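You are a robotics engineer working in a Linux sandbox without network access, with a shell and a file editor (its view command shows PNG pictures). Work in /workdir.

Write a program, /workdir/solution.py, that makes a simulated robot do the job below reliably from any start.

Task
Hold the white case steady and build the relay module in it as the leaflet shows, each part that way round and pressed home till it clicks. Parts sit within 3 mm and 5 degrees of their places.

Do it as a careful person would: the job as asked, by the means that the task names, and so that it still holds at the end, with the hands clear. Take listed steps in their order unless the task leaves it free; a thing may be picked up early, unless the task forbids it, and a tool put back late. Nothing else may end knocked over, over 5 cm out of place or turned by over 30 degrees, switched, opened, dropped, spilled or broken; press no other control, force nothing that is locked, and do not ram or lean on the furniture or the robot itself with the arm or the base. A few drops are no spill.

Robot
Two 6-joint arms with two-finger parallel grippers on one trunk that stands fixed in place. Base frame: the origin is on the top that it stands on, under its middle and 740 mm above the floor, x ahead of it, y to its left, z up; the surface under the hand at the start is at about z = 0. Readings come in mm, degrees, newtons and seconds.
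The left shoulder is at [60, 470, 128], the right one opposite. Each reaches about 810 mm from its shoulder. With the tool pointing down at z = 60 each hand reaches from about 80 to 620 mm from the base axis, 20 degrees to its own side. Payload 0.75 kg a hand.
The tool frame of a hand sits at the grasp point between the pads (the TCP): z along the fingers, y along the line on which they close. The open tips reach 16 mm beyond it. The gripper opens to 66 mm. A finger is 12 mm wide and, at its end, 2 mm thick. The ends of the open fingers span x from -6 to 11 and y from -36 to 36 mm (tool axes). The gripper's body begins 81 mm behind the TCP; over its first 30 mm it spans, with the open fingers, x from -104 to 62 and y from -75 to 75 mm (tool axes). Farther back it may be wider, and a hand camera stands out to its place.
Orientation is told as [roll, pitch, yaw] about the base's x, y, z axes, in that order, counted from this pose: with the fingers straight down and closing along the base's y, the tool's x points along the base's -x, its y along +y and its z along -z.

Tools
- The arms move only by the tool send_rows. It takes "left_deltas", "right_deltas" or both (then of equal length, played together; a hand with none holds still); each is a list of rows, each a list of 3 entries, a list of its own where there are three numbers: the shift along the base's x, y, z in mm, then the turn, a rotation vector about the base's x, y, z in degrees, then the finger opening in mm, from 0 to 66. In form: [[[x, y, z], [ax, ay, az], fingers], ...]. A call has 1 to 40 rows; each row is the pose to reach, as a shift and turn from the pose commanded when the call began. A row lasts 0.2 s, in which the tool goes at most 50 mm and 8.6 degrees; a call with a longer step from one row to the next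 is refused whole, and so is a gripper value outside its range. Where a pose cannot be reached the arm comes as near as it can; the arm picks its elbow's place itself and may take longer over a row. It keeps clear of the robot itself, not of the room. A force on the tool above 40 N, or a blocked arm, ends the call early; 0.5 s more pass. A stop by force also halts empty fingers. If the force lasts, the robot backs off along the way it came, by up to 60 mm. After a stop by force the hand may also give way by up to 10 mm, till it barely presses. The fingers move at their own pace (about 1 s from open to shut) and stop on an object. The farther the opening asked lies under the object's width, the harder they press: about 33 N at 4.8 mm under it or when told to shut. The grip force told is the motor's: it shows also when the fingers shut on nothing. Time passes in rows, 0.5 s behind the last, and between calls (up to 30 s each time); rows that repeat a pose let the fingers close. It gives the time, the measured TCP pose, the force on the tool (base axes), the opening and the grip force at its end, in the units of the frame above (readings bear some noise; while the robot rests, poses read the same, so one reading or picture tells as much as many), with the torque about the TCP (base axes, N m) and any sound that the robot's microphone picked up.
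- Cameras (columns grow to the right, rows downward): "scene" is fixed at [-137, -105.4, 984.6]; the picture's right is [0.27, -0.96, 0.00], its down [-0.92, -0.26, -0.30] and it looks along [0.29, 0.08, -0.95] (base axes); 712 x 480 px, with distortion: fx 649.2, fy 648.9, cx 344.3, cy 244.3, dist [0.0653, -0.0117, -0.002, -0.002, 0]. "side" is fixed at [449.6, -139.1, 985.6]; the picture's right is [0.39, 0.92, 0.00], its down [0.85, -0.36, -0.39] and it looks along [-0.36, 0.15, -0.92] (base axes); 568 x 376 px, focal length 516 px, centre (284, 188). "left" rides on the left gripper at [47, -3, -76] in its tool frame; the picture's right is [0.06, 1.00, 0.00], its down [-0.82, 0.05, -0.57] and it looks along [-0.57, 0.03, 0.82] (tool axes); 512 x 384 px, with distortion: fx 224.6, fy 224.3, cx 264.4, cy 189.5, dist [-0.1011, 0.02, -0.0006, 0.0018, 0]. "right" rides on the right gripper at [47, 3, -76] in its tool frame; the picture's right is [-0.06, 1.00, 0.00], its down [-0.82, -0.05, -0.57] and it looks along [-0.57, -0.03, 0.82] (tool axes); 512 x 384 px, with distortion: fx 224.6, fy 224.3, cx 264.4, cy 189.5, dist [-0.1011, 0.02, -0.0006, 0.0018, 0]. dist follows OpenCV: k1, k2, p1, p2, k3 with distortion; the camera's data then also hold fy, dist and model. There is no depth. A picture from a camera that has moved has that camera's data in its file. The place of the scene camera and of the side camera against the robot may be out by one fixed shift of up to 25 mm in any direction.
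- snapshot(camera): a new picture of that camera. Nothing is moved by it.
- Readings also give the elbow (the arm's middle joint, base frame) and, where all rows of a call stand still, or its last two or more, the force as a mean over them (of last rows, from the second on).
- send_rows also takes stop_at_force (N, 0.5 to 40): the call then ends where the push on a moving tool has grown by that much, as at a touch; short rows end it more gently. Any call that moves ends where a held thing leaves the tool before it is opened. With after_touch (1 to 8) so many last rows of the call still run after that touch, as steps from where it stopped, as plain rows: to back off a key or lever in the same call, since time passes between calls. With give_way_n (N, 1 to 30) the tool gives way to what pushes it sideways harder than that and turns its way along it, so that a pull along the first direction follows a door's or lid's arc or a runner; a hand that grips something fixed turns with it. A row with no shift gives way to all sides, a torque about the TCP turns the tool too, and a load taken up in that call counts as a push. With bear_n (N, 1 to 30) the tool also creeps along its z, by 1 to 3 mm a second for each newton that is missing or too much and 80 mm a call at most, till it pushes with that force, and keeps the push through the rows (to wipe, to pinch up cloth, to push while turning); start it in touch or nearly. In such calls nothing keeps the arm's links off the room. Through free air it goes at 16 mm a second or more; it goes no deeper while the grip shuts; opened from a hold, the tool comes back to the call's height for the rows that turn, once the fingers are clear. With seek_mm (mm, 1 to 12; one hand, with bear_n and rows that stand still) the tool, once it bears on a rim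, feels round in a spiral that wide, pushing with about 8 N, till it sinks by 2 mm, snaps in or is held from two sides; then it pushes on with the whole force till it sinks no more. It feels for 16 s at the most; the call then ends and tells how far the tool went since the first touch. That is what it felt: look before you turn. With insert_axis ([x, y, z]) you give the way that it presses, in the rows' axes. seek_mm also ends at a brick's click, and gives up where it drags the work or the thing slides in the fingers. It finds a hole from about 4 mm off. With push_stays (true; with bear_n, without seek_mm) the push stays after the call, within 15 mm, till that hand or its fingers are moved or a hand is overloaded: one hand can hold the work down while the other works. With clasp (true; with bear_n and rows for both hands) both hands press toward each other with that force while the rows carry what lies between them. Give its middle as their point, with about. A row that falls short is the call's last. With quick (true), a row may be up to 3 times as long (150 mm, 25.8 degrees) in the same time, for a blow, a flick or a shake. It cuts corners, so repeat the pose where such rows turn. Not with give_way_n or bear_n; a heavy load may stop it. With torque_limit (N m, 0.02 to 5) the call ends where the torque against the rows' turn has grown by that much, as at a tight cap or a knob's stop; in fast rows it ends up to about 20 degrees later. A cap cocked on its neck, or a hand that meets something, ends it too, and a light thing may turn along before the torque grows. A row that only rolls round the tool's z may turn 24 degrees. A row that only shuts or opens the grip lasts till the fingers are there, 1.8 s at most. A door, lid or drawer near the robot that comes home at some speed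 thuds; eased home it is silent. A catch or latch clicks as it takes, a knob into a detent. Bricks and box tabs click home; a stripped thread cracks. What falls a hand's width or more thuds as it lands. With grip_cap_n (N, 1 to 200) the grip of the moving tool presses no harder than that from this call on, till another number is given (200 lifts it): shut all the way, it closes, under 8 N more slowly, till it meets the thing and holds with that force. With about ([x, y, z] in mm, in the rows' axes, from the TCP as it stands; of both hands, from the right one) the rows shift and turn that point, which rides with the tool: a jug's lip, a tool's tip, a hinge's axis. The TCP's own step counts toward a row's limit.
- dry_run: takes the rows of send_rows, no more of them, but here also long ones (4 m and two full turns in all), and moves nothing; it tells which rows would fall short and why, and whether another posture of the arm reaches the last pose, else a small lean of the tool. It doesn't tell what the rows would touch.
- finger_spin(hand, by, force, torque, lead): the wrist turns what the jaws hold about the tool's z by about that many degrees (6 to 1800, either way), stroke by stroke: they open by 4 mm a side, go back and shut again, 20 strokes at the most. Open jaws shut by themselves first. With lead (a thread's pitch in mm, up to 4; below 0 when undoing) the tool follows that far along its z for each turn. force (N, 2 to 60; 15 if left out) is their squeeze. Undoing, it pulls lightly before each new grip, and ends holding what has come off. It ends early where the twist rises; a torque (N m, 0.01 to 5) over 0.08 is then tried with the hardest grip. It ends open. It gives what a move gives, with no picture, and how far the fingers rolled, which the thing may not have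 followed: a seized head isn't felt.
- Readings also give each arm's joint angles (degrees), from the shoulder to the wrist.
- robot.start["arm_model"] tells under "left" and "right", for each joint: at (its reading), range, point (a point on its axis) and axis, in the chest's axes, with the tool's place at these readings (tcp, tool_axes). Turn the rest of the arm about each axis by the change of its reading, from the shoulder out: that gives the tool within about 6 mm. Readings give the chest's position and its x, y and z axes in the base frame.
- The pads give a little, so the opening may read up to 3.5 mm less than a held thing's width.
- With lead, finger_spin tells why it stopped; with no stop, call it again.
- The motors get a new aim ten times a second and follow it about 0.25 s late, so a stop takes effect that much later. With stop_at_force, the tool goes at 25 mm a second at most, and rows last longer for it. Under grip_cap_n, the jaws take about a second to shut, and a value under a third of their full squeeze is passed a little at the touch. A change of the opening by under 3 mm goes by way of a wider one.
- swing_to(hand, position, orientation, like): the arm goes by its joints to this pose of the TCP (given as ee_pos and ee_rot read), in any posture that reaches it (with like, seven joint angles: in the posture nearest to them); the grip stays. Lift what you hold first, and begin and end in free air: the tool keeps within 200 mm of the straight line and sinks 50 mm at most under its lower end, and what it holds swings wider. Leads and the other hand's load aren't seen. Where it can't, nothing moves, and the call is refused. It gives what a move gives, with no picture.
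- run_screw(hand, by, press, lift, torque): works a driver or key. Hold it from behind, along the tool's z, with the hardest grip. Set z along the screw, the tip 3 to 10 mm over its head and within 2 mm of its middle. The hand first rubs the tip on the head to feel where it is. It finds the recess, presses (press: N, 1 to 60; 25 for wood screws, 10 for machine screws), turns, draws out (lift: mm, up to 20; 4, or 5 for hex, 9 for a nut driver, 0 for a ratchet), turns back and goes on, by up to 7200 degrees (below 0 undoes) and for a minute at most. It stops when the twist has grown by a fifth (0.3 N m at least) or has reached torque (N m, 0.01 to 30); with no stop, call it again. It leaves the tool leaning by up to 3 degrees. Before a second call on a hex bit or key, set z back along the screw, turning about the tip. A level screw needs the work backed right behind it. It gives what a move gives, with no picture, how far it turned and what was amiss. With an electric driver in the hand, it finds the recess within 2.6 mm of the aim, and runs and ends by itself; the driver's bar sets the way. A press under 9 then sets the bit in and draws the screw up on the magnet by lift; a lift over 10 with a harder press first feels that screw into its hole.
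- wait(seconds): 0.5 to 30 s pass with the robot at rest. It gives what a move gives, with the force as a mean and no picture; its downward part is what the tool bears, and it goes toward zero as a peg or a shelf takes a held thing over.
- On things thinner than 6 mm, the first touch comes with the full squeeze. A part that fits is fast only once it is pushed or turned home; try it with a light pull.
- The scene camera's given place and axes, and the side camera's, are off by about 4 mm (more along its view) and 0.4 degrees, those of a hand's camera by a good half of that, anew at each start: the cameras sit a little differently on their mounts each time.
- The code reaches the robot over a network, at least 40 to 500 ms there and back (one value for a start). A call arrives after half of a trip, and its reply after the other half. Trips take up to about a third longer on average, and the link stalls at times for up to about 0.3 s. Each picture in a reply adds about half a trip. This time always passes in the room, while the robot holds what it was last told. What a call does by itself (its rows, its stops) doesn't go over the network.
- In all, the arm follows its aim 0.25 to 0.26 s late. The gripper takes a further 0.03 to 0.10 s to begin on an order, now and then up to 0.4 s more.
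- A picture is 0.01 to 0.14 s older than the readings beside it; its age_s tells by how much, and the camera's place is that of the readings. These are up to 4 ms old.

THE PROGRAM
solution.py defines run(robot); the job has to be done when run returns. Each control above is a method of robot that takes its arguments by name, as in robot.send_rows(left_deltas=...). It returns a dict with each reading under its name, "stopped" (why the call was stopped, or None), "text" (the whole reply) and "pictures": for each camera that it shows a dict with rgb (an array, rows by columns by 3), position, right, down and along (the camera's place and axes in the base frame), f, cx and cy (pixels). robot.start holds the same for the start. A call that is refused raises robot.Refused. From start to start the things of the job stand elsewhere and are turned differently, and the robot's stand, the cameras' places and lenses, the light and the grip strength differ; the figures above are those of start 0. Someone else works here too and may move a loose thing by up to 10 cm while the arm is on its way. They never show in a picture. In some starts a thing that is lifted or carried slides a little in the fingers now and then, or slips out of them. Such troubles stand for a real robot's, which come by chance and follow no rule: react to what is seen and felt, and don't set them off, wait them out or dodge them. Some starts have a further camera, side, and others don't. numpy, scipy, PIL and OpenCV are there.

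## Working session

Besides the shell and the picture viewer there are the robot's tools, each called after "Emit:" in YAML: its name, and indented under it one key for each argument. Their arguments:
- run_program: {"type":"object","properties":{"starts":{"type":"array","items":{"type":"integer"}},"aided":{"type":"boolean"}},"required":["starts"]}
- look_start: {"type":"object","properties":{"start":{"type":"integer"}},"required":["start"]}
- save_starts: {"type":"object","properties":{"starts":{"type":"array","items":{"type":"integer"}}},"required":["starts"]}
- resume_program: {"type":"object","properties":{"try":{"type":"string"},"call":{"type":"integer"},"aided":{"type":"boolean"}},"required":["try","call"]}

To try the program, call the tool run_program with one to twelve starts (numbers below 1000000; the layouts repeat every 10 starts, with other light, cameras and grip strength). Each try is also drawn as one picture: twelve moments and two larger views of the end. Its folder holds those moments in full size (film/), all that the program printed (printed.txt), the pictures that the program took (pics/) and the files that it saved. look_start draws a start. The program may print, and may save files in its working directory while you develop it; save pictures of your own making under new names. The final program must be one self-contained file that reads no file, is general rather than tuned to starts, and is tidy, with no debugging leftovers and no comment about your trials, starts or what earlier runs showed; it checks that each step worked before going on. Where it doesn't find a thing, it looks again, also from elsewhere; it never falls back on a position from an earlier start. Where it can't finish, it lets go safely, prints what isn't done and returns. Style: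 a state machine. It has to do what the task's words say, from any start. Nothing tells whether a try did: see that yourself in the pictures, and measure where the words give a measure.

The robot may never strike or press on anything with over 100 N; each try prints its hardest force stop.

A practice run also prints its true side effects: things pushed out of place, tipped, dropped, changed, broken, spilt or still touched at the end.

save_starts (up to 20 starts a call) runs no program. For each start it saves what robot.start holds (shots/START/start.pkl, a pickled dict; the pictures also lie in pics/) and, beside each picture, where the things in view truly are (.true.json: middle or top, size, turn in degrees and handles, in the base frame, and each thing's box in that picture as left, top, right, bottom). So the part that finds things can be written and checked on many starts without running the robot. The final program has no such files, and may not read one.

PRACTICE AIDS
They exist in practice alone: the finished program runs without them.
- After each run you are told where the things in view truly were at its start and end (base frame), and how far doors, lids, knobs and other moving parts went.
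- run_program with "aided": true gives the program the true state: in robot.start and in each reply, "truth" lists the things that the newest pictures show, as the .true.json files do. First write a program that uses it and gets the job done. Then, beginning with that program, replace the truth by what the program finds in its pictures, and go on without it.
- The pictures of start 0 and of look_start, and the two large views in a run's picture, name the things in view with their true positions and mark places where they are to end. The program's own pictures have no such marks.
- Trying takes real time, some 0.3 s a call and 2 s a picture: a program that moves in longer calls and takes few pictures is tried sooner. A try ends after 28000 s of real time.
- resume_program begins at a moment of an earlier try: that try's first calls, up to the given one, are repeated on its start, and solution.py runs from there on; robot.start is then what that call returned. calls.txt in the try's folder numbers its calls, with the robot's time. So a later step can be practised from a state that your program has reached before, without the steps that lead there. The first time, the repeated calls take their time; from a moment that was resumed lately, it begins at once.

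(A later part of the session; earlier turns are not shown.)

```bash
cd /workdir; cat src/e_kin.py src/f_arm.py
```

```text
# ----------------------------------------------------------------------------
# Arms: kinematics, the room they take, and ways round obstacles.
# ----------------------------------------------------------------------------

HANDS = ('left', 'right')
FINGERS_DOWN = np.diag([-1.0, 1.0, -1.0, 1.0])
UPPER_ARM, FOREARM, WRIST_TO_TCP = np.array([59.55, 0.0, 300.0]), 300.0, 199.7
JOINT_LOW = np.array([-170.0, -60.0, 12.0, -150.0, -100.0, -172.0])
JOINT_HIGH = np.array([170.0, 68.0, 172.0, 150.0, 123.0, 172.0])
OPEN = 66.0
PAD = shift(3, 0, 10)


def mirror(hand):
    return 1.0 if hand == 'right' else -1.0


def shoulder(hand):
    return np.array([60.0, -470.0 * mirror(hand), 128.0])


def hinge(axis, angles):
    """Turns about a coordinate axis, for any array of angles."""
    angles = np.radians(angles)
    poses = np.zeros(np.shape(angles) + (4, 4)) + np.eye(4)
    i, j = (axis + 1) % 3, (axis + 2) % 3
    poses[..., i, i] = poses[..., j, j] = np.cos(angles)
    poses[..., j, i], poses[..., i, j] = np.sin(angles), -np.sin(angles)
    return poses


def links(hand, joints):
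    """Frames of the upper arm, the forearm, the wrist and the TCP, for one posture or many."""
    sign, angle = mirror(hand), np.asarray(joints, float).T
    upper = shift(*shoulder(hand)) @ hinge(2, sign * angle[0]) @ hinge(1, angle[1])
    fore = upper @ shift(*UPPER_ARM) @ hinge(1, angle[2] - 90) @ hinge(0, sign * angle[3])
    wrist = fore @ shift(FOREARM) @ hinge(1, angle[4])
    return upper, fore, wrist, wrist @ hinge(0, sign * angle[5]) @ shift(WRIST_TO_TCP) @ hinge(1, 90)


def tcp_at(hand, joints):
    return links(hand, joints)[3]


def joints_for(hand, pose, near=np.zeros(6)):
    """Joint angles for a TCP pose, elbow up, the forearm rolled as in near; None if too far."""
    sign = mirror(hand)
    wrist = pose[:3, 3] - WRIST_TO_TCP * pose[:3, 2] - shoulder(hand)
    upper, reach = norm(UPPER_ARM), norm(wrist)
    if not 20 < reach < upper + FOREARM - 0.1:
        return None
    offset = np.arctan2(UPPER_ARM[0], UPPER_ARM[2])
    at_shoulder = np.arccos((upper ** 2 + reach ** 2 - FOREARM ** 2) / (2 * upper * reach))
    at_elbow = np.arccos((upper ** 2 + FOREARM ** 2 - reach ** 2) / (2 * upper * FOREARM))
    pan, lean, bend = np.degrees([np.arctan2(wrist[1], wrist[0]),
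                                  np.arctan2(norm(wrist[:2]), wrist[2]) - at_shoulder - offset,
                                  np.pi - at_elbow + offset])
    rest = (inverse(turn(z=pan) @ turn(y=lean + bend - 90)) @ pose @ turn(y=-90))[:3, :3]
    roll, pitch, spin = np.degrees([np.arctan2(rest[1, 0], -rest[2, 0]),
                                    np.arccos(np.clip(rest[0, 0], -1, 1)),
                                    np.arctan2(rest[0, 1], rest[0, 2])])
    joints = np.array([sign * pan, lean, bend, sign * roll, pitch, sign * spin])
    if abs(wrapped(joints[3] - near[3])) > 90:
        joints[3:] = wrapped(joints[3] + 180), -pitch, wrapped(joints[5] + 180)
    return joints


def reachable(hand, pose, near=np.zeros(6)):
    """Joint angles for a pose, if they lie within the joints' working ranges."""
    joints = joints_for(hand, pose, near)
    return joints if joints is not None and ((joints > JOINT_LOW) & (joints < JOINT_HIGH)).all() else None


def postures_for(hand, poses, near=np.zeros(6)):
    """Joint angles for the poses in turn, as far as they can be reached."""
    return list(itertools.takewhile(lambda joints: joints is not None, (reachable(hand, pose, near) for pose in poses)))


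def jacobian(hand, joints):
    """TCP shift (mm) and turn (degrees) for a degree of each joint."""
    here = tcp_at(hand, joints)
    return np.stack([step_between(here, there) / 0.01 for there in tcp_at(hand, joints + 0.01 * np.eye(6))], axis=1)


def pointing(position, yaw=0.0, pitch=0.0, roll=0.0):
    """A TCP pose with the fingers down, then leant in its own axes."""
    return shift(*position) @ turn(z=yaw) @ FINGERS_DOWN @ turn(y=pitch) @ turn(x=roll)


def beads(first, last, count):
    """Balls (x, y, z, radius) in a row."""
    return np.linspace(first, last, count)


def twins(*balls):
    """Balls with their mirror images across y."""
    return np.r_[np.array(balls, float), np.array(balls) * [1, -1, 1, 1]]


UPPER_BALLS = np.r_[beads([0, 0, 100, 28], [0, 0, 260, 28], 5), twins([0, 28, 300, 26], [60, 22, 300, 28])]
FORE_BALLS = np.r_[beads([45, 0, 0, 28], [150, 0, 0, 26], 4), [[186, 0, 0, 33], [258, 0, -14, 32]],
                   twins([229, 23, -3, 31], [262, 9, 10, 22], [298, 11, 3, 24])]
WRIST_BALLS = twins([9, 10, -3, 23], [37, 10, 11, 26], [58, 11, 16, 23], [42, 7, -19, 20])
HAND_BALLS = np.r_[beads([10, -64, -94, 15], [10, 64, -94, 15], 7), beads([-11, -65, -94, 15], [-11, 65, -94, 15], 7),
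                   [[0, 0, -130, 32], [-42, 0, -122, 18], [50, 0, -81, 14], [32, 0, -98, 12]],
                   twins([-78, 7, -121, 14], [-98, 12, -112, 15])]
TIP_BALLS = np.array([[x, y, z, r] for z, y, r, xs in ((14.5, 1.5, 1.5, (-0.3, 6.9)), (10.5, 1.5, 1.5, (-1.5, 7.6)),
                                                       (6, 2, 2, (-2.3, 7.8)), (1, 3, 3, (-2.8, 7.7)),
                                                       (-6, 4.5, 4.5, (-3.5, 7.5)), (-16, 8, 7.5, (-4, 7)))
                      for x in xs])
ROOT_BALLS = np.array([[-6, 14, -33, 12], [9, 14, -33, 12], [-8, 22, -55, 17], [10, 22, -55, 18]], float)


def both_fingers(balls, opening):
    return twins(*balls + [0, opening / 2, 0, 0])


def hand_balls(opening):
    return np.r_[HAND_BALLS, both_fingers(np.r_[TIP_BALLS, ROOT_BALLS], opening)]


def placed(frames, balls):
    """Balls carried into the base frame by one frame or many."""
    centres = balls[:, :3] @ np.swapaxes(frames[..., :3, :3], -1, -2) + frames[..., None, :3, 3]
    return np.concatenate([centres, np.broadcast_to(balls[:, 3:], centres.shape[:-1] + (1,))], axis=-1)


def arm_balls(hand, joints, tool_balls):
    groups = UPPER_BALLS, FORE_BALLS, WRIST_BALLS, tool_balls
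    return np.concatenate([placed(frame, balls) for frame, balls in zip(links(hand, joints), groups)], axis=-2)


POST_BALLS = np.r_[[[0, 0, 14, 50], [0, 0, 36, 49], [0, 0, 74, 40]], beads([-10, 0, 115, 23], [-198, 0, 640, 23], 24)]
BASE_BALLS = np.array([[60 + x, y, z, r] for y in (-470, 470)
                       for x, z, r in ((0, 15, 66), (0, 60, 66), (0, 130, 60), (-140, 30, 70))])
SHOULDER_BALLS = twins([60, 470, 128, 135])
NO_BALLS = np.zeros((0, 4))
BASE_PLATES = [(shift(60, y) @ turn(z=yaw), np.array([-102.0, -42, 0]), np.array([102.0, 42, 78]))
               for y in (-470, 470) for yaw in (0, 45, 90, 135)]
WALL_Y = 597.0
MARGIN, ARM_GAP = 25.0, 8.0
WAYS_OUT = [unit(np.array([0.0, 0, 1]))] + [unit(np.array([np.cos(angle), np.sin(angle), rise]))
                                            for rise in (2.5, 0.9, 0.15) for angle in np.radians(np.arange(0, 360, 45))]


def ball_gaps(balls, others):
    nearest = (cdist(balls[..., :3].reshape(-1, 3), others[:, :3]) - others[:, 3]).min(axis=1, initial=np.inf)
    return nearest.reshape(balls.shape[:-1]) - balls[..., 3]


def box_gaps(balls, boxes):
    centres, gaps = balls[..., :3].reshape(-1, 3).T.copy(), np.inf
    for pose, low, high in boxes:
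        local = pose[:3, :3].T @ (centres - apply(pose, (low + high) / 2)[:, None])
        beyond = np.abs(local) - (high - low)[:, None] / 2
        gaps = np.minimum(gaps, np.sqrt((np.maximum(beyond, 0) ** 2).sum(axis=0)) + np.minimum(beyond.max(axis=0), 0))
    return (gaps - balls[..., 3].ravel()).reshape(balls.shape[:-1])


class Room:
    """What one arm, with what it holds, has to keep clear of."""

    def __init__(self, hand, tool_balls, boxes, balls=NO_BALLS, load_balls=NO_BALLS):
        self.hand, self.tool_balls, self.loaded = hand, np.r_[tool_balls, load_balls], len(load_balls)
        self.boxes, self.balls = BASE_PLATES + boxes, np.r_[POST_BALLS, BASE_BALLS, balls]

    def clearance(self, postures):
        """The least gap in mm for each posture."""
        whole = arm_balls(self.hand, np.atleast_2d(postures), self.tool_balls)
        upper_arm, balls = np.split(whole, [len(UPPER_BALLS)], axis=1)
        gripper = whole[:, -len(self.tool_balls):]
        gaps = np.minimum(np.minimum(ball_gaps(balls, self.balls), box_gaps(balls, self.boxes)),
                          balls[..., 2] - balls[..., 3])
        if self.loaded:
            gaps[:, -self.loaded:] = np.minimum(gaps[:, -self.loaded:], ball_gaps(balls[:, -self.loaded:], SHOULDER_BALLS))
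        own = np.linalg.norm(gripper[:, :, None, :3] - upper_arm[:, None, :, :3], axis=-1)
        own = own - gripper[:, :, None, 3] - upper_arm[:, None, :, 3]
        return np.min([gaps.min(axis=1), (WALL_Y - whole[..., 1] - whole[..., 3]).min(axis=1), own.min(axis=(1, 2))],
                      axis=0)

    def way_out(self, start, margin=MARGIN):
        """Postures that lead from a tight spot to where there is more room, upward where that will do."""
        path, lengths = [start], np.arange(6, 73, 6)
        for _ in range(3):
            here, pose, best = self.clearance(path[-1])[0], tcp_at(self.hand, path[-1]), (1.0, [])
            for way in WAYS_OUT if here < margin - 2 else ():
                leg = postures_for(self.hand, [shift(*way * length) @ pose for length in lengths], path[-1])
                gaps = self.clearance([path[-1], *leg])
                dips = np.maximum.accumulate(np.maximum(min(here, 12) - gaps, 0))
                gains = np.minimum(gaps, margin) - here - 8 * dips - np.r_[0, lengths][:len(gaps)] * (0.16 - 0.14 * way[2])
                best = max(best, (gains.max(), leg[:gains.argmax()]), key=lambda pair: pair[0])
            path += best[1]
        return path

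    def route(self, start, goal):
        """Postures from start to goal: out of any tight spot, through free air, and in again."""
        out, back = self.way_out(start), self.way_out(goal)
        for first, last, margin in ((out, back, MARGIN), ([start], [goal], MARGIN), (out, back, MARGIN / 2)):
            corners = self.crossing(first[-1], last[-1], margin)
            if corners is not None:
                return spaced([*first, *corners, *last[::-1]])
        return None

    def crossing(self, start, goal, margin):
        """Corners of a way from start to goal that keeps the margin, or as much of it as the two ends allow."""
        ends = np.minimum(self.clearance([start, goal]) - 2, margin)
        random = np.random.default_rng(1)

        def raised(joints, height):
            pose = shift(*random.normal(size=2) * height / 4, height) @ tcp_at(self.hand, joints)
            found = reachable(self.hand, pose, joints)
            return joints if found is None or abs(found[5] - joints[5]) > 90 else found

        def is_free(path):
            spots = tcp_at(self.hand, path)[:, :3, 3]
            away = np.linalg.norm(spots[:, None] - spots[[0, -1]], axis=2)
            needed = np.minimum((ends + 0.15 * away).min(axis=1), margin)
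            return all((self.clearance(path[k::5]) >= needed[k::5]).all() for k in range(min(5, len(path))))

        for attempt in range(160):
            heights = random.uniform(0.3, 1, size=2) * min(40 + 15 * attempt, 260)
            corners = [raised(start, heights[0]), raised(goal, heights[1])] if attempt else []
            if attempt > 12 and attempt % 2:
                middle = np.mean(corners, axis=0) + random.normal(size=6) * [15, 10, 10, 8, 15, 50]
                corners.insert(1, np.clip(middle, JOINT_LOW, JOINT_HIGH))
            if is_free(spaced([start, *corners, goal])):
                return corners
        return None


def spaced(corners):
    """Postures at most 1.5 degrees apart along straight lines between the corners."""
    rates = np.array([1, 1, 1, 0.6, 0.6, 0.4]) / 1.5
    return np.concatenate([corners[:1]] + [np.linspace(a, b, int(np.abs((b - a) * rates).max()) + 2)[1:]
                                           for a, b in zip(corners, corners[1:])])
# ----------------------------------------------------------------------------
# Moving: each joint sticks until its aim is beyond a band round where it stands.
# ----------------------------------------------------------------------------

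USUAL_DROOP = np.array([0, -0.5, 0.2, 0, 0, 0])
STIFFNESS = np.array([2.7, 4.6, 4.8, 1.1, 2.5, 0.28])  # N m a degree


def bend(hand, joints, force, point=None):
    """How far the joints give under a force at the pads, or at a point of what they hold."""
    pose = tcp_at(hand, joints)
    lever = ((pose @ PAD)[:3, 3] if point is None else point) - pose[:3, 3]
    return jacobian(hand, joints).T @ np.r_[np.degrees(force), np.cross(lever, force)] / 1000 / STIFFNESS


class Trouble(Exception):
    """A step did not go as it should."""


class Blocked(Trouble):
    """An arm could not go where it was to go."""


class Arm:
    """One arm. Its joints and pose are what it reads, put right by the joints' offsets; its aim is as sent."""

    def __init__(self, hand, link):
        self.hand, self.link = hand, link
        self.opening, self.offsets, self.droop = OPEN, np.zeros(6), USUAL_DROOP
        self.given_mount = self.mount = None
        self.read(link.reply)
        self.aim, self.adrift = self.read_pose, True

    @property
    def joints(self):
        return self.reading + self.offsets

    @property
    def pose(self):
        return tcp_at(self.hand, self.joints)

    def read(self, reply):
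        pose = shift(*reply[self.hand + '_ee_pos'])
        pose[:3, :3] = Rotation.from_euler('xyz', reply[self.hand + '_ee_rot'], degrees=True).as_matrix()
        self.reading = np.delete(np.array(reply[self.hand + '_joint angles'], float), 2)
        self.read_pose = pose @ FINGERS_DOWN
        rates, error = jacobian(self.hand, self.reading), step_between(tcp_at(self.hand, self.reading), self.read_pose)
        self.reading += np.linalg.solve(rates.T @ rates + 2 * np.eye(6), rates.T @ error)
        self.gap = reply[self.hand + '_opening']
        self.force = np.array(reply.get(self.hand + '_mean force', reply[self.hand + '_contact_force']))

    def solve(self, pose):
        return joints_for(self.hand, pose, self.reading)

    def band(self):
        """Half the friction band of each joint; the shoulder's grows with the arm's reach."""
        _, fore, wrist, _ = links(self.hand, self.joints)
        reach = sum(norm((frame[:3, 3] - shoulder(self.hand))[:2]) for frame in (fore, wrist)) / 600
        return np.array([0.12, 0.42 + 0.5 * reach, 0.34, 0.12, 0.12, 0.1])

    def lead(self):
        """How far each joint's aim is ahead of it."""
        aimed = self.solve(self.aim)
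        return self.droop.copy() if aimed is None else wrapped(aimed - self.reading)

    def play(self, poses, opening=None, free=True, heading=None, **options):
        """Sends the aim through poses, one a row."""
        if opening is not None:
            self.opening = float(np.clip(opening, 0, OPEN))
        before = self.reading
        reply = self.link.send({self: poses}, **options)
        if 'out of reach' in reply['text']:
            self.aim = tcp_at(self.hand, self.reading + self.droop)
        elif free and not reply['stopped']:
            lead, band, moved = self.lead(), self.band(), self.reading - before
            sliding = np.sign(moved if heading is None else heading) * (np.abs(moved) > 0.25)
            self.droop = np.where(sliding, lead - sliding * band, np.clip(self.droop, lead - band, lead + band))
        return reply

    def grip(self, opening, **options):
        return self.play([self.aim], opening, free=False, **options)

    def aim_at(self, aim, speed=8.0, rest=0, **options):
        """Takes the aim to a pose in short, even rows."""
        step = step_between(self.aim, aim)
        count = min(int(np.ceil(max(norm(step[:3]) / speed, norm(step[3:]) / 3, 1))), 36)
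        rows = [stepped(self.aim, step * k / count) for k in range(1, count + 1)]
        return self.play(rows + [aim] * rest, **options)

    def aim_for(self, goal, slack=0.0):
        """The aim that just draws the arm to the goal.

        Wrist joints that are within slack degrees stay, and the stiffer joints make up for them.
        """
        wanted = self.solve(goal)
        if wanted is None:
            raise Blocked(f'the {self.hand} arm cannot reach its goal')
        error = wrapped(wanted - self.joints)
        stays = (np.abs(error) < slack) & (np.arange(6) >= 3)
        if stays.any():
            rates = jacobian(self.hand, self.joints)[:3]
            error[:3] += np.linalg.solve(rates[:, :3], rates[:, stays] @ error[stays])
        pull = np.clip(error / [0.02, 0.1, 0.04, 0.1, 0.1, 0.1], -1, 1)
        lead = np.where(stays, self.lead(), error + self.droop + pull * self.band())
        return tcp_at(self.hand, self.reading + lead)

    def relax(self):
        """Takes any push off the hand."""
        aim = self.aim_for(self.pose)
        if norm(step_between(self.aim, aim)) > 1:
            self.aim_at(aim, free=False)

    def aim_to_push(self, goal, force):
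        """The aim that draws the arm to the goal and there makes its pads push with a force."""
        joints = self.line(goal)[-1]
        onward = np.linalg.solve(jacobian(self.hand, joints), np.r_[unit(force), 0, 0, 0])
        leads = self.droop + self.band() * np.clip(onward / 0.03, -1, 1) + bend(self.hand, joints, force)
        return tcp_at(self.hand, joints - self.offsets + leads)

    def aim_to_stand(self, joints, force=np.zeros(3), point=None):
        """The aim that keeps the arm in a posture while it pushes with a force."""
        return tcp_at(self.hand, joints - self.offsets + self.droop + bend(self.hand, joints, force, point))

    def may_reach(self, pose, opening):
        """Asks the robot, which keeps its hands off its own body by a margin, whether a pose is allowed."""
        joints = joints_for(self.hand, pose)
        step = step_between(self.aim, pose if joints is None else tcp_at(self.hand, joints - self.offsets))
        reply = self.link.call('dry_run', **{self.hand + '_deltas': [[step[:3].tolist(), step[3:].tolist(), opening]]})
        return 'no clear posture' not in reply['text'] or 'other arm' in reply['text']

    def settle(self, goal, tolerance=0.5, axis=(0, 0, 1), tries=5):
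        """Brings the arm to a goal nearby; it may be farther off along the axis than across it."""
        for _ in range(tries):
            error = step_between(self.pose, goal)
            along = error[:3] @ axis
            if max(norm(error[:3] - along * np.array(axis)), abs(along) / 2.5, norm(error[3:]) / 2.5) < tolerance:
                return True
            self.check(self.aim_at(self.aim_for(goal, slack=0.5), rest=1))
        return False

    def check(self, reply):
        if reply['stopped'] or 'out of reach' in reply['text']:
            raise Blocked(f'the {self.hand} arm was held up: {reply["stopped"] or "out of reach"}')
        return reply

    def line(self, goal):
        """Postures along a straight way of the TCP."""
        step = step_between(self.pose, goal)
        count = int(max(norm(step[:3]) / 3, norm(step[3:]), 1)) + 1
        path = [self.joints]
        for share in np.arange(1, count + 1) / count:
            path.append(joints_for(self.hand, stepped(self.pose, step * share), path[-1]))
            if path[-1] is None:
                raise Blocked(f'the {self.hand} arm cannot reach its goal')

    def swing(self, joints):
        """Goes to a posture nearby by the joints; this also makes the aim known exactly."""
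        aimed = joints - self.offsets + USUAL_DROOP
        pose = tcp_at(self.hand, aimed)
        angles = Rotation.from_matrix((pose @ FINGERS_DOWN)[:3, :3]).as_euler('xyz', degrees=True)
        reply = self.link.call('swing_to', hand=self.hand, position=pose[:3, 3].tolist(), orientation=angles.tolist(),
                               like=np.insert(aimed, 2, 0).tolist())
        self.adrift = 'is now the measured' in reply['text']
        self.aim, self.droop = self.read_pose if self.adrift else pose, USUAL_DROOP
        self.check(reply)

    def travel(self, path, opening=None):
        """Runs along a path; where the wrist lies straight, poses do not tell its posture, so there it swings."""
        straight = np.abs(path[:, 4]) < 10
        straight[0] |= self.adrift
        while straight.any() and not straight[straight.argmax():].all():
            first = straight.argmax()
            last = first + straight[first:].argmin()
            if first > 1:
                self.follow(path[:first], opening)
            self.swing(path[last])
            path, straight = np.r_[[self.joints], path[last:]], np.r_[False, straight[last:]]
        self.follow(path, opening)

    def follow(self, path, opening=None, speed=30.0, **options):
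        """Runs along closely spaced postures, easing in and out."""
        heading = np.gradient(path, axis=0)
        pulls = np.clip(heading / (0.05 * np.abs(heading).max() + 1e-9), -1, 1)
        aims = tcp_at(self.hand, path - self.offsets + self.droop + self.band() * pulls)
        ending = np.trunc(pulls[-8:].mean(axis=0) * 1.1)
        steps = [step_between(a, b) for a, b in zip([self.aim, *aims], aims)]
        cost = np.cumsum([max(norm(s[:3]) / speed, norm(s[3:]) / 6.0, 1e-6) for s in steps])
        rows, done = [], 0.0
        while done < cost[-1] - 1e-6:
            done = min(done + min(1.0, 0.4 + 0.6 * done, 0.2 + 0.5 * (cost[-1] - done)), cost[-1])
            k = min(np.searchsorted(cost, done), len(aims) - 1)
            before = cost[k - 1] if k else 0.0
            rows.append(stepped(aims[k - 1] if k else self.aim, steps[k] * (done - before) / (cost[k] - before)))
        while len(rows) > 40:
            self.check(self.play(rows[:40], opening, free=False))
            rows = rows[40:]
        return self.check(self.play(rows, opening, heading=ending, **options))

    def slide(self, goal, opening=None, speed=14.0, **options):
        return self.follow(self.line(goal), opening, speed, **options)

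    def rise(self, height):
        """Goes straight up, as far as the arm reaches."""
        for share in (1, 0.7, 0.4) if height > 5 else ():
            goal = shift(z=share * height) @ self.pose
            if reachable(self.hand, goal, self.joints) is not None:
                return self.slide(goal)


class Link:
    """The robot's controls, keeping both arms' readings up to date."""

    def __init__(self, robot):
        self.robot, self.reply = robot, robot.start
        self.arms = {hand: Arm(hand, self) for hand in HANDS}
        self.fixed_cameras = [camera for camera in ('scene', 'side') if camera in robot.start['pictures']]
        self.clicks = self.pops = 0

    def send(self, aims, **options):
        """Sends the aims of one arm or both through poses, one a row."""
        for arm, poses in aims.items():
            steps = [step_between(arm.aim, pose) for pose in poses]
            options[arm.hand + '_deltas'] = [[s[:3].tolist(), s[3:].tolist(), arm.opening] for s in steps]
        reply = self.call('send_rows', **options)
        for arm, poses in aims.items():
            arm.aim = poses[-1]
            if 'is now the measured' in reply['text']:
                arm.aim, arm.droop, arm.adrift = arm.read_pose, USUAL_DROOP, True
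            arm.adrift |= 'out of reach' in reply['text']
        return reply

    def ramp(self, aims, speed=5.0, rest=1):
        """Takes the aims of both arms to poses nearby, in step."""
        steps = {arm: step_between(arm.aim, aim) for arm, aim in aims.items()}
        count = int(np.clip(max(max(norm(s[:3]) / speed, norm(s[3:]) / 3) for s in steps.values()) + 1, 1, 36))
        shares = np.minimum(np.arange(1, count + rest + 1) / count, 1)
        return self.send({arm: [stepped(arm.aim, step * share) for share in shares] for arm, step in steps.items()})

    def call(self, control, **arguments):
        try:
            reply = getattr(self.robot, control)(**arguments)
        except self.robot.Refused as refusal:
            raise Trouble(f'{control} was refused: {refusal}')
        if 'left_ee_pos' in reply:
            self.reply = reply
            for arm in self.arms.values():
                arm.read(reply)
        heard = str(reply.get('heard'))
        self.clicks += heard.count('snap') + heard.count('click')
        self.pops += heard.count('pop')
        return reply
```

```bash
cd /workdir; cat src/g_things.py src/g_world.py
```

```text
# ----------------------------------------------------------------------------
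# The things of the job, and the leaflet's steps.
# ----------------------------------------------------------------------------

DOWN, TO_BACK, TO_FRONT = np.array([0.0, 0, -1]), np.array([0.0, 1, 0]), np.array([0.0, -1, 0])
BOARD_Z = 8.0
SOCKET_Z = BOARD_Z + 4.4
HOOD_Z = BOARD_Z + 2.1
PLUG_Z = BOARD_Z + 7.5
RAIL_HEIGHT = 12.0

TRAY_PLACES = {'orange relay 1': (-71.2, 30), 'blue relay 1': (-23.2, 30), 'blue relay 2': (24.8, 30),
               'orange relay 2': (72.8, 30), 'radio': (-75, -30), 'converter': (-31, -30),
               'fuse': (7, -30), 'display': (67, -30)}


@dataclass(eq=False)
class Grip:
    """Where the fingers take a thing, in its frame."""
    width: float
    opening: float       # before and after the hold
    middle: tuple        # x and y of the pads
    tips_z: float
    yaws: tuple          # directions in which the hand may face
    pitches: tuple       # leans of the hand, the best first

    def grasps(self):
        """Every grasp, with a small cost for being less handy."""
        return [(grasp_pose(self, yaw, pitch), 0.03 * rank) for yaw in self.yaws for rank, pitch in enumerate(self.pitches)]

    def is_met_by(self, gap):
        return abs(gap - self.width + 1) < 3.5


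@dataclass
class Step:
    """One part's way home, in the case's frame."""
    name: str
    kind: str
    hand: str
    home: np.ndarray
    axis: np.ndarray
    depth: float         # from meeting the rim to home

    @property
    def is_sideways(self):
        return self.axis is not DOWN

    @property
    def hides_case(self):
        return self.kind in ('board', 'hood')

    def short_of_home(self, gap):
        return shift(*-self.axis * gap) @ self.home


LEANS = (0, -6, -12, -18, -24, -30, -36, 8, 16, 24)
GRIPS = {
    'left ear': Grip(24, 44, (-89.3, 0), 4.0, (0, 180), (-45, -50, -40, -54, -34, -28, -22, 22, 28, 34)),
    'right ear': Grip(24, 44, (89.3, 0), 4.0, (180, 0), (-45, -50, -40, -54, -34, -28, -22, 22, 28, 34)),
    'board': Grip(14, 30, (5.6, 0), 14.0, (90, -90), LEANS + (30,)),
    'hood': Grip(56, 66, (0, 0), 26.0, (0, 180), LEANS + (30,)),
    'orange': Grip(29, 43, (0, 0), 17.0, (0, 180), LEANS),
    'blue': Grip(29, 43, (0, 0), 17.0, (0, 180), LEANS),
    'converter': Grip(32, 46, (0, 0), 15.0, (0, 180), LEANS),
    'radio': Grip(32, 46, (0, 0), 17.0, (0, 180), LEANS),
    'fuse': Grip(22, 36, (0, 0), 15.0, (0, 180), LEANS),
    'display': Grip(38, 52, (0, 0), 9.5, (0, 180), LEANS),
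    'plug': Grip(22, 36, (0, -5), 4.0, (90, -90), LEANS),
}
LENGTHWISE = [Grip(26, 36, (x, 0), 4.0, (0, 180, -10, 10, 170, -170), (-36, 24, 32)) for x in (-5, 5)]
STEPS = (
    [Step('board', 'board', 'left', shift(z=BOARD_Z), DOWN, 14 - BOARD_Z)]
    + [Step(name, name.split()[0], 'right', shift(x, 0, SOCKET_Z), DOWN, 5.5)
       for name, x in (('orange relay 1', -63), ('blue relay 1', -46), ('blue relay 2', -29),
                       ('orange relay 2', -12), ('converter', 27), ('fuse', 63), ('radio', 46))]
    + [Step('hood', 'hood', 'left', shift(z=HOOD_Z), DOWN, 36),
       Step('display', 'display', 'right', shift(36, 0, HOOD_Z + 41.8), DOWN, 6.5)]
    + [Step('front left plug', 'plug', 'right', upright(-36, -47.3, PLUG_Z, 0), TO_BACK, 8),
       Step('front right plug', 'plug', 'left', upright(36, -47.3, PLUG_Z, 0), TO_BACK, 8),
       Step('back right plug', 'plug', 'left', upright(36, 47.3, PLUG_Z, 180), TO_FRONT, 8),
       Step('back left plug', 'plug', 'right', upright(-36, 47.3, PLUG_Z, 180), TO_FRONT, 8)])

BULKS = {
    'case': [(-80, 80, -46, 46, 0, 14), (-102, 102, -12, 12, 0, 14)],
    'board': [(-76.5, 76.5, -42.5, 42.5, 0, 1.6), (-72.5, 71, -18, 18, 0, 10.1), (-1.4, 12.6, -20, 20, 0, 31.7)]
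    + [(x - 13, x + 13, y - 7, y + 7, 0, 20.4) for x in (-36, 36) for y in (-35.5, 35.5)],
    'rails': [(-50, 50, -48, 48, 0, 12)],
}


def grasp_pose(grip, yaw, pitch):
    """The tool's pose in the thing's frame."""
    tool = pointing((0, 0, 0), yaw, pitch)
    pad, corners = apply(tool, [3.0, 0, 10]), apply(tool, [[-1.8, 0, 16], [8.4, 0, 16]])
    return shift(grip.middle[0] - pad[0], grip.middle[1] - pad[1], grip.tips_z - corners[:, 2].min()) @ tool


class Thing:
    """A thing lies by itself, sits in another, or is held by an arm: its host."""

    def __init__(self, name, kind, place=None, host=None):
        self.name, self.kind, self.shape = name, kind, SHAPES.get(kind)
        self.floor = RAIL_HEIGHT if kind == 'board' else 0.0
        self.put(host, place)

    def put(self, host, place):
        self.host, self.place = host, place
        self.seen, self.site, self.astray = {}, None, False

    def fall(self):
        """It has left the hand, and has to be looked for below it."""
        pose = self.pose()
        self.put(None, upright(*pose[:2, 3], 0, yaw_of(pose)))
        self.floor, self.astray = 0.0, True

    def pose(self, arm=None):
        """Its pose; for an arm, as that arm's camera last saw it."""
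        if isinstance(self.host, Thing):
            return self.host.pose(arm) @ self.place
        if self.host:
            return self.host.pose @ self.place
        return self.seen[arm].pose() if arm in self.seen else self.place

    def root(self):
        return self.host.root() if isinstance(self.host, Thing) else self

    def bulk(self):
        if self.kind in BULKS:
            return [(np.array(b[::2], float), np.array(b[1::2], float)) for b in BULKS[self.kind]]
        return [(self.shape.low, self.shape.high)]

    def boxes(self):
        if self.kind == 'leaflet':
            sheet = self.pose() @ shift(0, -96, 0) @ turn(x=62)
            return [(sheet, np.array([-210.0, 0, -120]), np.array([210.0, 300, 0]))]
        return [(self.pose(), low, high) for low, high in self.bulk()]

    def balls(self):
        """Balls that fill it, in its host's frame."""
        found = []
        for low, high in self.bulk():
            radius = np.clip((high - low).min() / 2, 5, 12)
            inset = np.minimum(0.75 * radius, (high - low) / 2)
            ticks = [np.linspace(a, b, int(np.ceil((b - a) / 28)) + 1) for a, b in zip(low + inset, high - inset)]
            found += [[*centre, radius] for centre in itertools.product(*ticks)]
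        return placed(self.place, np.array(found))
# ----------------------------------------------------------------------------
# The chart: things stand upright on the table and stay put, so their sightings
# tell both where they are and how far the joints and the fixed cameras are off.
# ----------------------------------------------------------------------------

JOINT_DOUBT = [1.5, 1.0, 1.0, 1.5, 2.2, 2.5]
CAMERA_DOUBT = [4, 4, 4, 0.4, 0.4, 0.4]
SOURCES = ('left', 'right', 'scene', 'side')
DOUBTS = np.r_[JOINT_DOUBT, JOINT_DOUBT, CAMERA_DOUBT, CAMERA_DOUBT, 14, 14, 14]


class Sighting:
    """The pose of a thing in one view."""

    def __init__(self, view, in_camera):
        self.eye, self.in_camera = view.eye, in_camera
        self.rates = np.stack([step_between(self.pose(), self.eye.pose(0.1 * nudge) @ in_camera) / 0.1
                               for nudge in np.eye(len(self.eye.unknowns))], axis=1)

    def pose(self):
        return self.eye.pose() @ self.in_camera


class Eye:
    """Where a camera was when it took a picture, by the chart as it stands."""

    def __init__(self, chart, source, given, arm=None):
        self.chart, self.source, self.given, self.arm = chart, source, given, arm
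        self.reading = arm.reading if arm else None
        first = 6 * SOURCES.index(source)
        self.unknowns = list(range(first, first + 6)) + ([] if arm else [24, 25, 26])

    def pose(self, nudge=0.0):
        errors = self.chart.errors[self.unknowns] + nudge
        if self.arm:
            return tcp_at(self.source, self.reading + errors) @ self.arm.mount
        return shift(*errors[6:]) @ self.given @ from_twist(errors[:6])


@dataclass
class Site:
    """One stay of a thing on the table."""
    pose: np.ndarray
    size: float
    sightings: list


class Chart:
    def __init__(self, arms):
        self.arms, self.errors, self.sites = arms, np.zeros(len(DOUBTS)), []

    def confirm(self, thing, sighting):
        """Takes in a sighting that agrees with a thing's site, instead of older ones from much the same posture."""
        eye, site, cost = sighting.eye, thing.site, self.improve()
        errors, poses, older = self.errors.copy(), [other.pose.copy() for other in self.sites], site.sightings
        site.sightings = [sighting] + older
        self.improve()
        agrees = self.improve() < cost + 30
        if agrees:
            site.sightings = [sighting] + [old for old in older if old.eye.source != eye.source
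                                           or (eye.arm and np.abs(old.eye.reading - eye.reading).max() > 15)]
        else:
            self.errors, site.sightings = errors, older
            for other, pose in zip(self.sites, poses):
                other.pose[:] = pose
        self.improve()
        return agrees

    def add(self, thing, sighting):
        """Takes in any sighting; where it does not agree, the thing gets a new site."""
        if thing.site is None or not self.confirm(thing, sighting):
            pose = sighting.pose()
            thing.put(None, upright(*pose[:2, 3], thing.floor, yaw_of(pose)))
            thing.site = Site(thing.place, norm(thing.shape.high - thing.shape.low), [sighting])
            self.sites.append(thing.site)
            self.improve()

    def equations(self, site, sighting):
        """A sighting's misfit, and its change with the errors and with the site, all in units of doubt."""
        eye, seen = sighting.eye, sighting.pose()
        ray = seen[:3, 3] - eye.pose()[:3, 3]
        smallness = norm(ray) / site.size
        along = np.outer(unit(ray), unit(ray))
        weight = np.diag([0, 0, 0, 1 / (0.8 + smallness), 1 / (0.8 + smallness), 1 / (0.8 + 0.2 * smallness)])
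        weight[:3, :3] = (np.eye(3) - along) / 2.5 + along / (2.5 + 0.005 * smallness * norm(ray))
        return weight @ step_between(site.pose, seen), weight @ sighting.rates, -weight[:, [0, 1, 5]]

    def improve(self):
        """One step of least squares; gives the misfit that is left."""
        count = len(DOUBTS) + 3 * len(self.sites)
        rows, sides = [np.eye(len(DOUBTS), count) / DOUBTS[:, None]], [-self.errors / DOUBTS]
        for k, site in enumerate(self.sites):
            for sighting in site.sightings:
                misfit, by_errors, by_site = self.equations(site, sighting)
                rows.append(np.zeros((6, count)))
                rows[-1][:, sighting.eye.unknowns] = by_errors
                rows[-1][:, len(DOUBTS) + 3 * k:len(DOUBTS) + 3 * k + 3] = by_site
                sides.append(-misfit)
        rows, sides = np.concatenate(rows), np.concatenate(sides)
        change = np.linalg.lstsq(rows, sides, rcond=None)[0]
        self.errors += change[:len(DOUBTS)]
        for site, (x, y, yaw) in zip(self.sites, change[len(DOUBTS):].reshape(-1, 3)):
            site.pose[:] = stepped(site.pose, np.array([x, y, 0, 0, 0, yaw]))
        for k, hand in enumerate(HANDS):
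            self.arms[hand].offsets = self.errors[6 * k:6 * k + 6].copy()
        return norm(rows @ change - sides) ** 2
```

```bash
cd /workdir; cat src/h_job.py
```

```text
# ----------------------------------------------------------------------------
# The bench: what is where, how the arms get about, and how things are found.
# ----------------------------------------------------------------------------

OTHER = {'left': 'right', 'right': 'left'}
REST_POSES = {'left': pointing((285, 300, 215), -45), 'right': pointing((230, -290, 230), 45)}
LOOKOUT_HEIGHT = 150.0
SCAN = [(x, y) for x in (190, 60, -60, 300) for y in (0, -150, 170, -300, 310)]
TABLE = (150, 0), (260, 420)
WIDE = ([4, 4, 6, 2.5, 2.5, 2], 22)
NEAR = ([3, 3, 3, 1.5, 1.5, 1.5], 14)
STEADY = ([1.5, 1.5, 1.5, 0.2, 0.2, 0.5], 9)
CLOSE = ([1.2, 1.2, 1.2, 0.7, 0.7, 0.7], 7)
JUST_TAKEN = ([0.6, 0.3, 0.8, 0.3, 0.6, 0.3], 6)
HELD_STILL = ([0.15, 0.1, 0.15, 0.1, 0.2, 0.1], 4)
HELD_LOOSE = ([3, 0.2, 5, 0.3, 6, 0.3], 22)
ALL_YAWS = np.arange(0, 360, 12.0)
LOOKALIKES = {'plug': (90, 180, 270), 'orange': (), 'blue': (), 'converter': (), 'fuse': ()}
GOOD_FIT, GOOD_FIND = 0.5, 0.42
SURE_FIND = {'plug': 0.58, 'hood': 0.62, 'tray': 0.5}


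class Missing(Trouble):
    """A thing is not where it should be."""

    def __init__(self, thing):
        super().__init__(f'the {thing.name} is not where it was')
        self.thing = thing


class Moved(Trouble):
    """A thing was found near where it should be."""

    def __init__(self, thing):
        super().__init__(f'the {thing.name} has moved')
        self.thing = thing


def above(pose, height):
    return shift(z=height) @ pose


class Bench:
    def __init__(self, robot):
        self.link = Link(robot)
        self.arms = self.link.arms
        self.chart = Chart(self.arms)
        self.things = {kind: Thing(kind, kind) for kind in ('tray', 'case', 'board', 'hood', 'leaflet', 'rails')}
        self.case, self.tray = self.things['case'], self.things['tray']
        for name, (x, y) in TRAY_PLACES.items():
            self.things[name] = Thing(name, name.split()[0], shift(x, y, 5), self.tray)
        self.plugs = [Thing(f'plug {k + 1}', 'plug') for k in range(4)]
        self.things.update({plug.name: plug for plug in self.plugs})
        self.hold = self.berth = None

    @property
    def holder(self):
        return self.hold and self.arms[self.hold.hand]

    def lost(self):
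        return [thing for thing in self.things.values()
                if (thing.place is None or thing.astray) and thing.kind not in ('leaflet', 'rails')]

    def known(self):
        return [thing for thing in self.things.values() if thing.root().place is not None]

    def load(self, arm):
        return next((thing for thing in self.things.values() if thing.host is arm), None)

    def group(self, thing):
        """The shapes of a thing and of all that sits in it, with their places in its frame."""
        return [(thing.shape, np.eye(4))] + [(part.shape, part.place) for part in self.things.values() if part.host is thing]

    # -- getting about ---------------------------------------------------------

    def load_balls(self, arm):
        return self.load(arm).balls() if self.load(arm) else NO_BALLS

    def boxes(self, without=()):
        return [box for thing in self.known() if thing not in without and not isinstance(thing.host, Arm)
                for box in thing.boxes()]

    def room(self, arm, opening=None):
        other = self.arms[OTHER[arm.hand]]
        others = arm_balls(other.hand, other.joints, np.r_[hand_balls(other.gap), self.load_balls(other)])
        return Room(arm.hand, hand_balls(max(arm.gap, opening or 0)), self.boxes(), others + [0, 0, 0, ARM_GAP],
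                    self.load_balls(arm))

    def go(self, arm, pose, opening=None):
        """Takes the hand to a pose in free air."""
        goal, opening = None if pose is None else reachable(arm.hand, pose), None if self.load(arm) else opening
        path = None if goal is None else self.room(arm, opening).route(arm.joints, goal)
        if path is None:
            raise Blocked(f'no free way for the {arm.hand} arm')
        arm.travel(path, opening)

    def rest(self, arm):
        if norm(step_between(arm.pose, REST_POSES[arm.hand])) > 30:
            self.go(arm, REST_POSES[arm.hand], OPEN)

    def leave(self, arm, height):
        """Takes the hand up; where something is in the way there, to wherever it has more room."""
        room = self.room(arm)
        upward = postures_for(arm.hand, [above(arm.pose, rise) for rise in np.arange(6, height, 6)], arm.joints)
        gaps = room.clearance([arm.joints, *upward])
        if gaps.min() > min(gaps[0], 12) - 2:
            arm.rise(height)
        elif len(path := room.way_out(arm.joints)) > 1:
            arm.follow(spaced(path), speed=10)

    def lookout(self, arm, point, height=LOOKOUT_HEIGHT):
        """A roomy pose, near the arm's posture, from which its camera sees a point on the table."""
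        room, best = self.room(arm, None if self.load(arm) else OPEN), (-np.inf, None)
        for yaw, pitch in itertools.product(range(-180, 180, 20), (10, -10, -25)):
            pose = pointing((*point, 10), yaw, pitch) @ shift(15, 0, -height)
            joints = reachable(arm.hand, pose)
            if joints is not None and joints[4] > 20:
                gap = room.clearance(joints)[0]
                score = min(gap, 50) - 0.1 * abs(joints[5]) - 0.03 * norm(joints - arm.joints) + 0.3 * pitch
                best = max(best, (score if gap > 20 else -np.inf, pose), key=lambda pair: pair[0])
        return best[1]

    # -- looking ---------------------------------------------------------------

    def snapshot(self, camera):
        return View(self.link.call('snapshot', camera=camera)['pictures'][camera])

    def overviews(self):
        """A new view from each fixed camera."""
        views = {camera: self.snapshot(camera) for camera in self.link.fixed_cameras}
        for camera, view in views.items():
            view.eye = Eye(self.chart, camera, view.given)
        return list(views.values())

    def look(self, arm):
        view = self.snapshot(arm.hand)
        view.eye = Eye(self.chart, arm.hand, view.given, arm)
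        view.fingers = [(shape, inverse(arm.mount)) for shape in finger_shapes(arm.gap)]
        return view

    def calibrate(self, arm):
        """Finds how the hand's camera sits against the open fingers."""
        view = self.snapshot(arm.hand)
        arm.given_mount = inverse(arm.read_pose) @ view.given
        tips, roots = finger_shapes(arm.gap)
        guess = inverse(arm.given_mount)
        found = fit(view, [(tips, np.eye(4))], guess, [2, 2, 3, 0.25, 0.25, 0.25], [(roots, guess)],
                    pivot=arm.given_mount, reach=14)
        arm.mount = inverse(found.pose) if found.support > 0.7 else arm.given_mount
        return found.support > 0.7

    def measure(self, view, thing, level, guess=None):
        """Fits a thing near where it is expected."""
        camera, arm, (doubt, reach) = inverse(view.pose), view.eye.arm, level
        others = [(other.shape, camera @ other.pose(arm)) for other in self.known()
                  if thing not in (other, other.host) and other.shape and other.kind != 'leaflet']
        guess = camera @ (thing.pose(arm) if guess is None else guess)
        pivot = inverse(thing.place) @ PAD if isinstance(thing.host, Arm) else None
        found = fit(view, self.group(thing), guess, doubt, others, pivot, camera[:3, 2], reach)
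        if reach > 10 and pivot is None:
            found = fit(view, self.group(thing), found.pose, CLOSE[0], others, up=camera[:3, 2], reach=CLOSE[1])
        found.seen = view.pose @ found.pose
        return found

    def colours(self, view):
        if view.colours is None:
            loads = [(load.shape, inverse(view.pose) @ load.pose()) for load in map(self.load, self.arms.values()) if load]
            balls = [arm_balls(arm.hand, arm.joints, hand_balls(arm.gap))
                     for arm in self.arms.values() if arm is not view.eye.arm]
            view.colours = Colours(view, loads, np.concatenate([POST_BALLS, *balls]))
        return view.colours

    def rate(self, view, thing, guess):
        """Fits a thing near a guess, and tells how well edges and colours bear that out."""
        found = self.measure(view, thing, WIDE, guess)
        pattern = pattern_of(self.group(thing), inverse(found.pose)[:3, 3], -thing.floor, 400)
        found.quality = min(found.support, 1.2) * self.colours(view).scores(pattern, found.pose)[0]
        return found

    def rate_all_ways(self, view, thing, guess):
        """The best fit among the ways round in which a thing looks much alike."""
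        found = [self.rate(view, thing, guess)]
        if found[0].quality > 0.2:
            level = upright(*found[0].seen[:2, 3], guess[2, 3], yaw_of(found[0].seen))
            found += [self.rate(view, thing, level @ turn(z=angle)) for angle in LOOKALIKES.get(thing.kind, (180,))]
        return max(found, key=lambda one: one.quality)

    def is_taken(self, thing, pose):
        """Whether another thing is known to lie there."""
        centre = np.r_[apply(pose, [*thing.shape.middle[:2], 6]), 0.0]
        boxes = [box for other in self.known() if other.root() is not thing and other.kind != 'rails'
                 and not isinstance(other.host, Arm) for box in other.boxes()]
        return box_gaps(centre[None], boxes)[0] < 6

    def search(self, view, thing, middle, reach, yaws=ALL_YAWS, count=3):
        """The likeliest places of a thing that lies on the table, the best first."""
        guesses = candidates(self.colours(view), self.group(thing), shift(z=thing.floor), middle, reach, yaws, count)
        guesses = [(score, pose) for score, pose in guesses if not self.is_taken(thing, pose)]
        rate = self.rate_all_ways if yaws is ALL_YAWS else self.rate
        found = [rate(view, thing, pose) for score, pose in guesses if score > max(0.5, guesses[0][0] - 0.25)]
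        return sorted(found, key=lambda one: -one.quality)

    def note(self, view, thing, found, charted=True):
        """Takes a fit for true."""
        arm = view.eye.arm
        if isinstance(thing.host, Arm):
            thing.place = arm.mount @ found.pose
        elif thing.host:
            thing.place = inverse(thing.host.pose(arm)) @ view.pose @ found.pose
        else:
            sighting = Sighting(view, found.pose)
            if charted:
                self.chart.add(thing, sighting)
            if arm:
                thing.seen[arm] = sighting

    def track(self, view, thing, level):
        """Follows a thing that should be very near where it was last seen."""
        found = self.measure(view, thing, level)
        if found.support < GOOD_FIT and level is not WIDE:
            found = self.measure(view, thing, WIDE)
        if found.support < GOOD_FIT:
            raise Missing(thing)
        self.note(view, thing, found, charted=False)

    def watch(self, view, part, level=HELD_STILL):
        """Follows a held part, which can only slide and tip between the pads."""
        found, slid = self.measure(view, part, level), False
        if found.support < 0.55:
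            loose = self.measure(view, part, HELD_LOOSE)
            slid = loose.support > max(found.support + 0.2, GOOD_FIT)
            found = loose if slid else found
        if slid or level is not HELD_STILL:
            self.note(view, part, found)
        return found

    def spot(self, view, thing):
        """Finds a thing again that should lie about where it was."""
        found = [(self.rate_all_ways if thing.kind == 'plug' else self.rate)(view, thing, thing.pose())]
        if found[0].quality < 0.62:
            found += self.search(view, thing, thing.pose()[:2, 3], 40, yaw_of(thing.pose()) + np.arange(-24, 25, 8), 2)
        best = max(found, key=lambda one: one.quality)
        if best.quality < (0.6 if best.support > 0.65 else 1) * GOOD_FIND:
            raise Missing(thing)
        self.note(view, thing, best)

    def look_round(self, things, point):
        """Looks round a point with the nearer free hand, for things of one kind."""
        for arm in sorted(self.arms.values(), key=lambda arm: (bool(self.load(arm)), norm(shoulder(arm.hand)[:2] - point))):
            pose = self.lookout(arm, point)
            if pose is not None:
                self.go(arm, pose, OPEN)
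                view, things = self.look(arm), list(things)
                for found in self.search(view, things[0], point, 130, count=5 + len(things)):
                    if things and found.quality > SURE_FIND.get(things[0].kind, GOOD_FIND) and not self.is_taken(things[0], found.seen):
                        self.note(view, things.pop(0), found)
                return

    def find(self, things, views):
        """Finds things of one kind by a hand's camera: where the fixed cameras suggest, else all over the table."""
        points = [(0.5, thing.pose()[:2, 3]) for thing in things if thing.place is not None]
        for thing in things:
            thing.put(None, None)
        hints = [(found, view) for view in views for found in self.search(view, things[0], *TABLE, count=3 + len(things))]
        points += [(found.quality, found.seen[:2, 3]) for found, _ in hints] + [(0.25, np.array(spot, float)) for spot in SCAN]
        tried = []
        for point in [point for quality, point in sorted(points, key=lambda pair: -pair[0]) if quality >= 0.25]:
            left = [thing for thing in things if thing.place is None]
            if left and all(norm(point - other) > 35 for other in tried + [t.place[:2, 3] for t in things if t not in left]):
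                tried.append(point)
                self.look_round(left, point)
        for thing, view in itertools.product(things, views):
            if thing.place is None:
                raise Trouble(f'the {thing.name} is nowhere to be seen')
            for found in [found for found, source in hints if source is view]:
                error = step_between(thing.pose(), view.pose @ found.pose)
                if found.quality > GOOD_FIND and norm(error[:2]) < 20 + norm(thing.shape.high) / 2 and norm(error[3:]) < 15:
                    self.chart.confirm(thing, Sighting(view, found.pose))
                    break

    def find_leaflet(self, views):
        leaflet = self.things['leaflet']
        found = [(found, view) for view in views
                 for found in self.search(view, leaflet, (450, 0), (170, 220), np.arange(-132, -47, 6.0))]
        best, view = max(found, key=lambda pair: pair[0].quality, default=(None, None))
        if best and best.quality > GOOD_FIND:
            self.note(view, leaflet, best)
        return leaflet.place is not None
```

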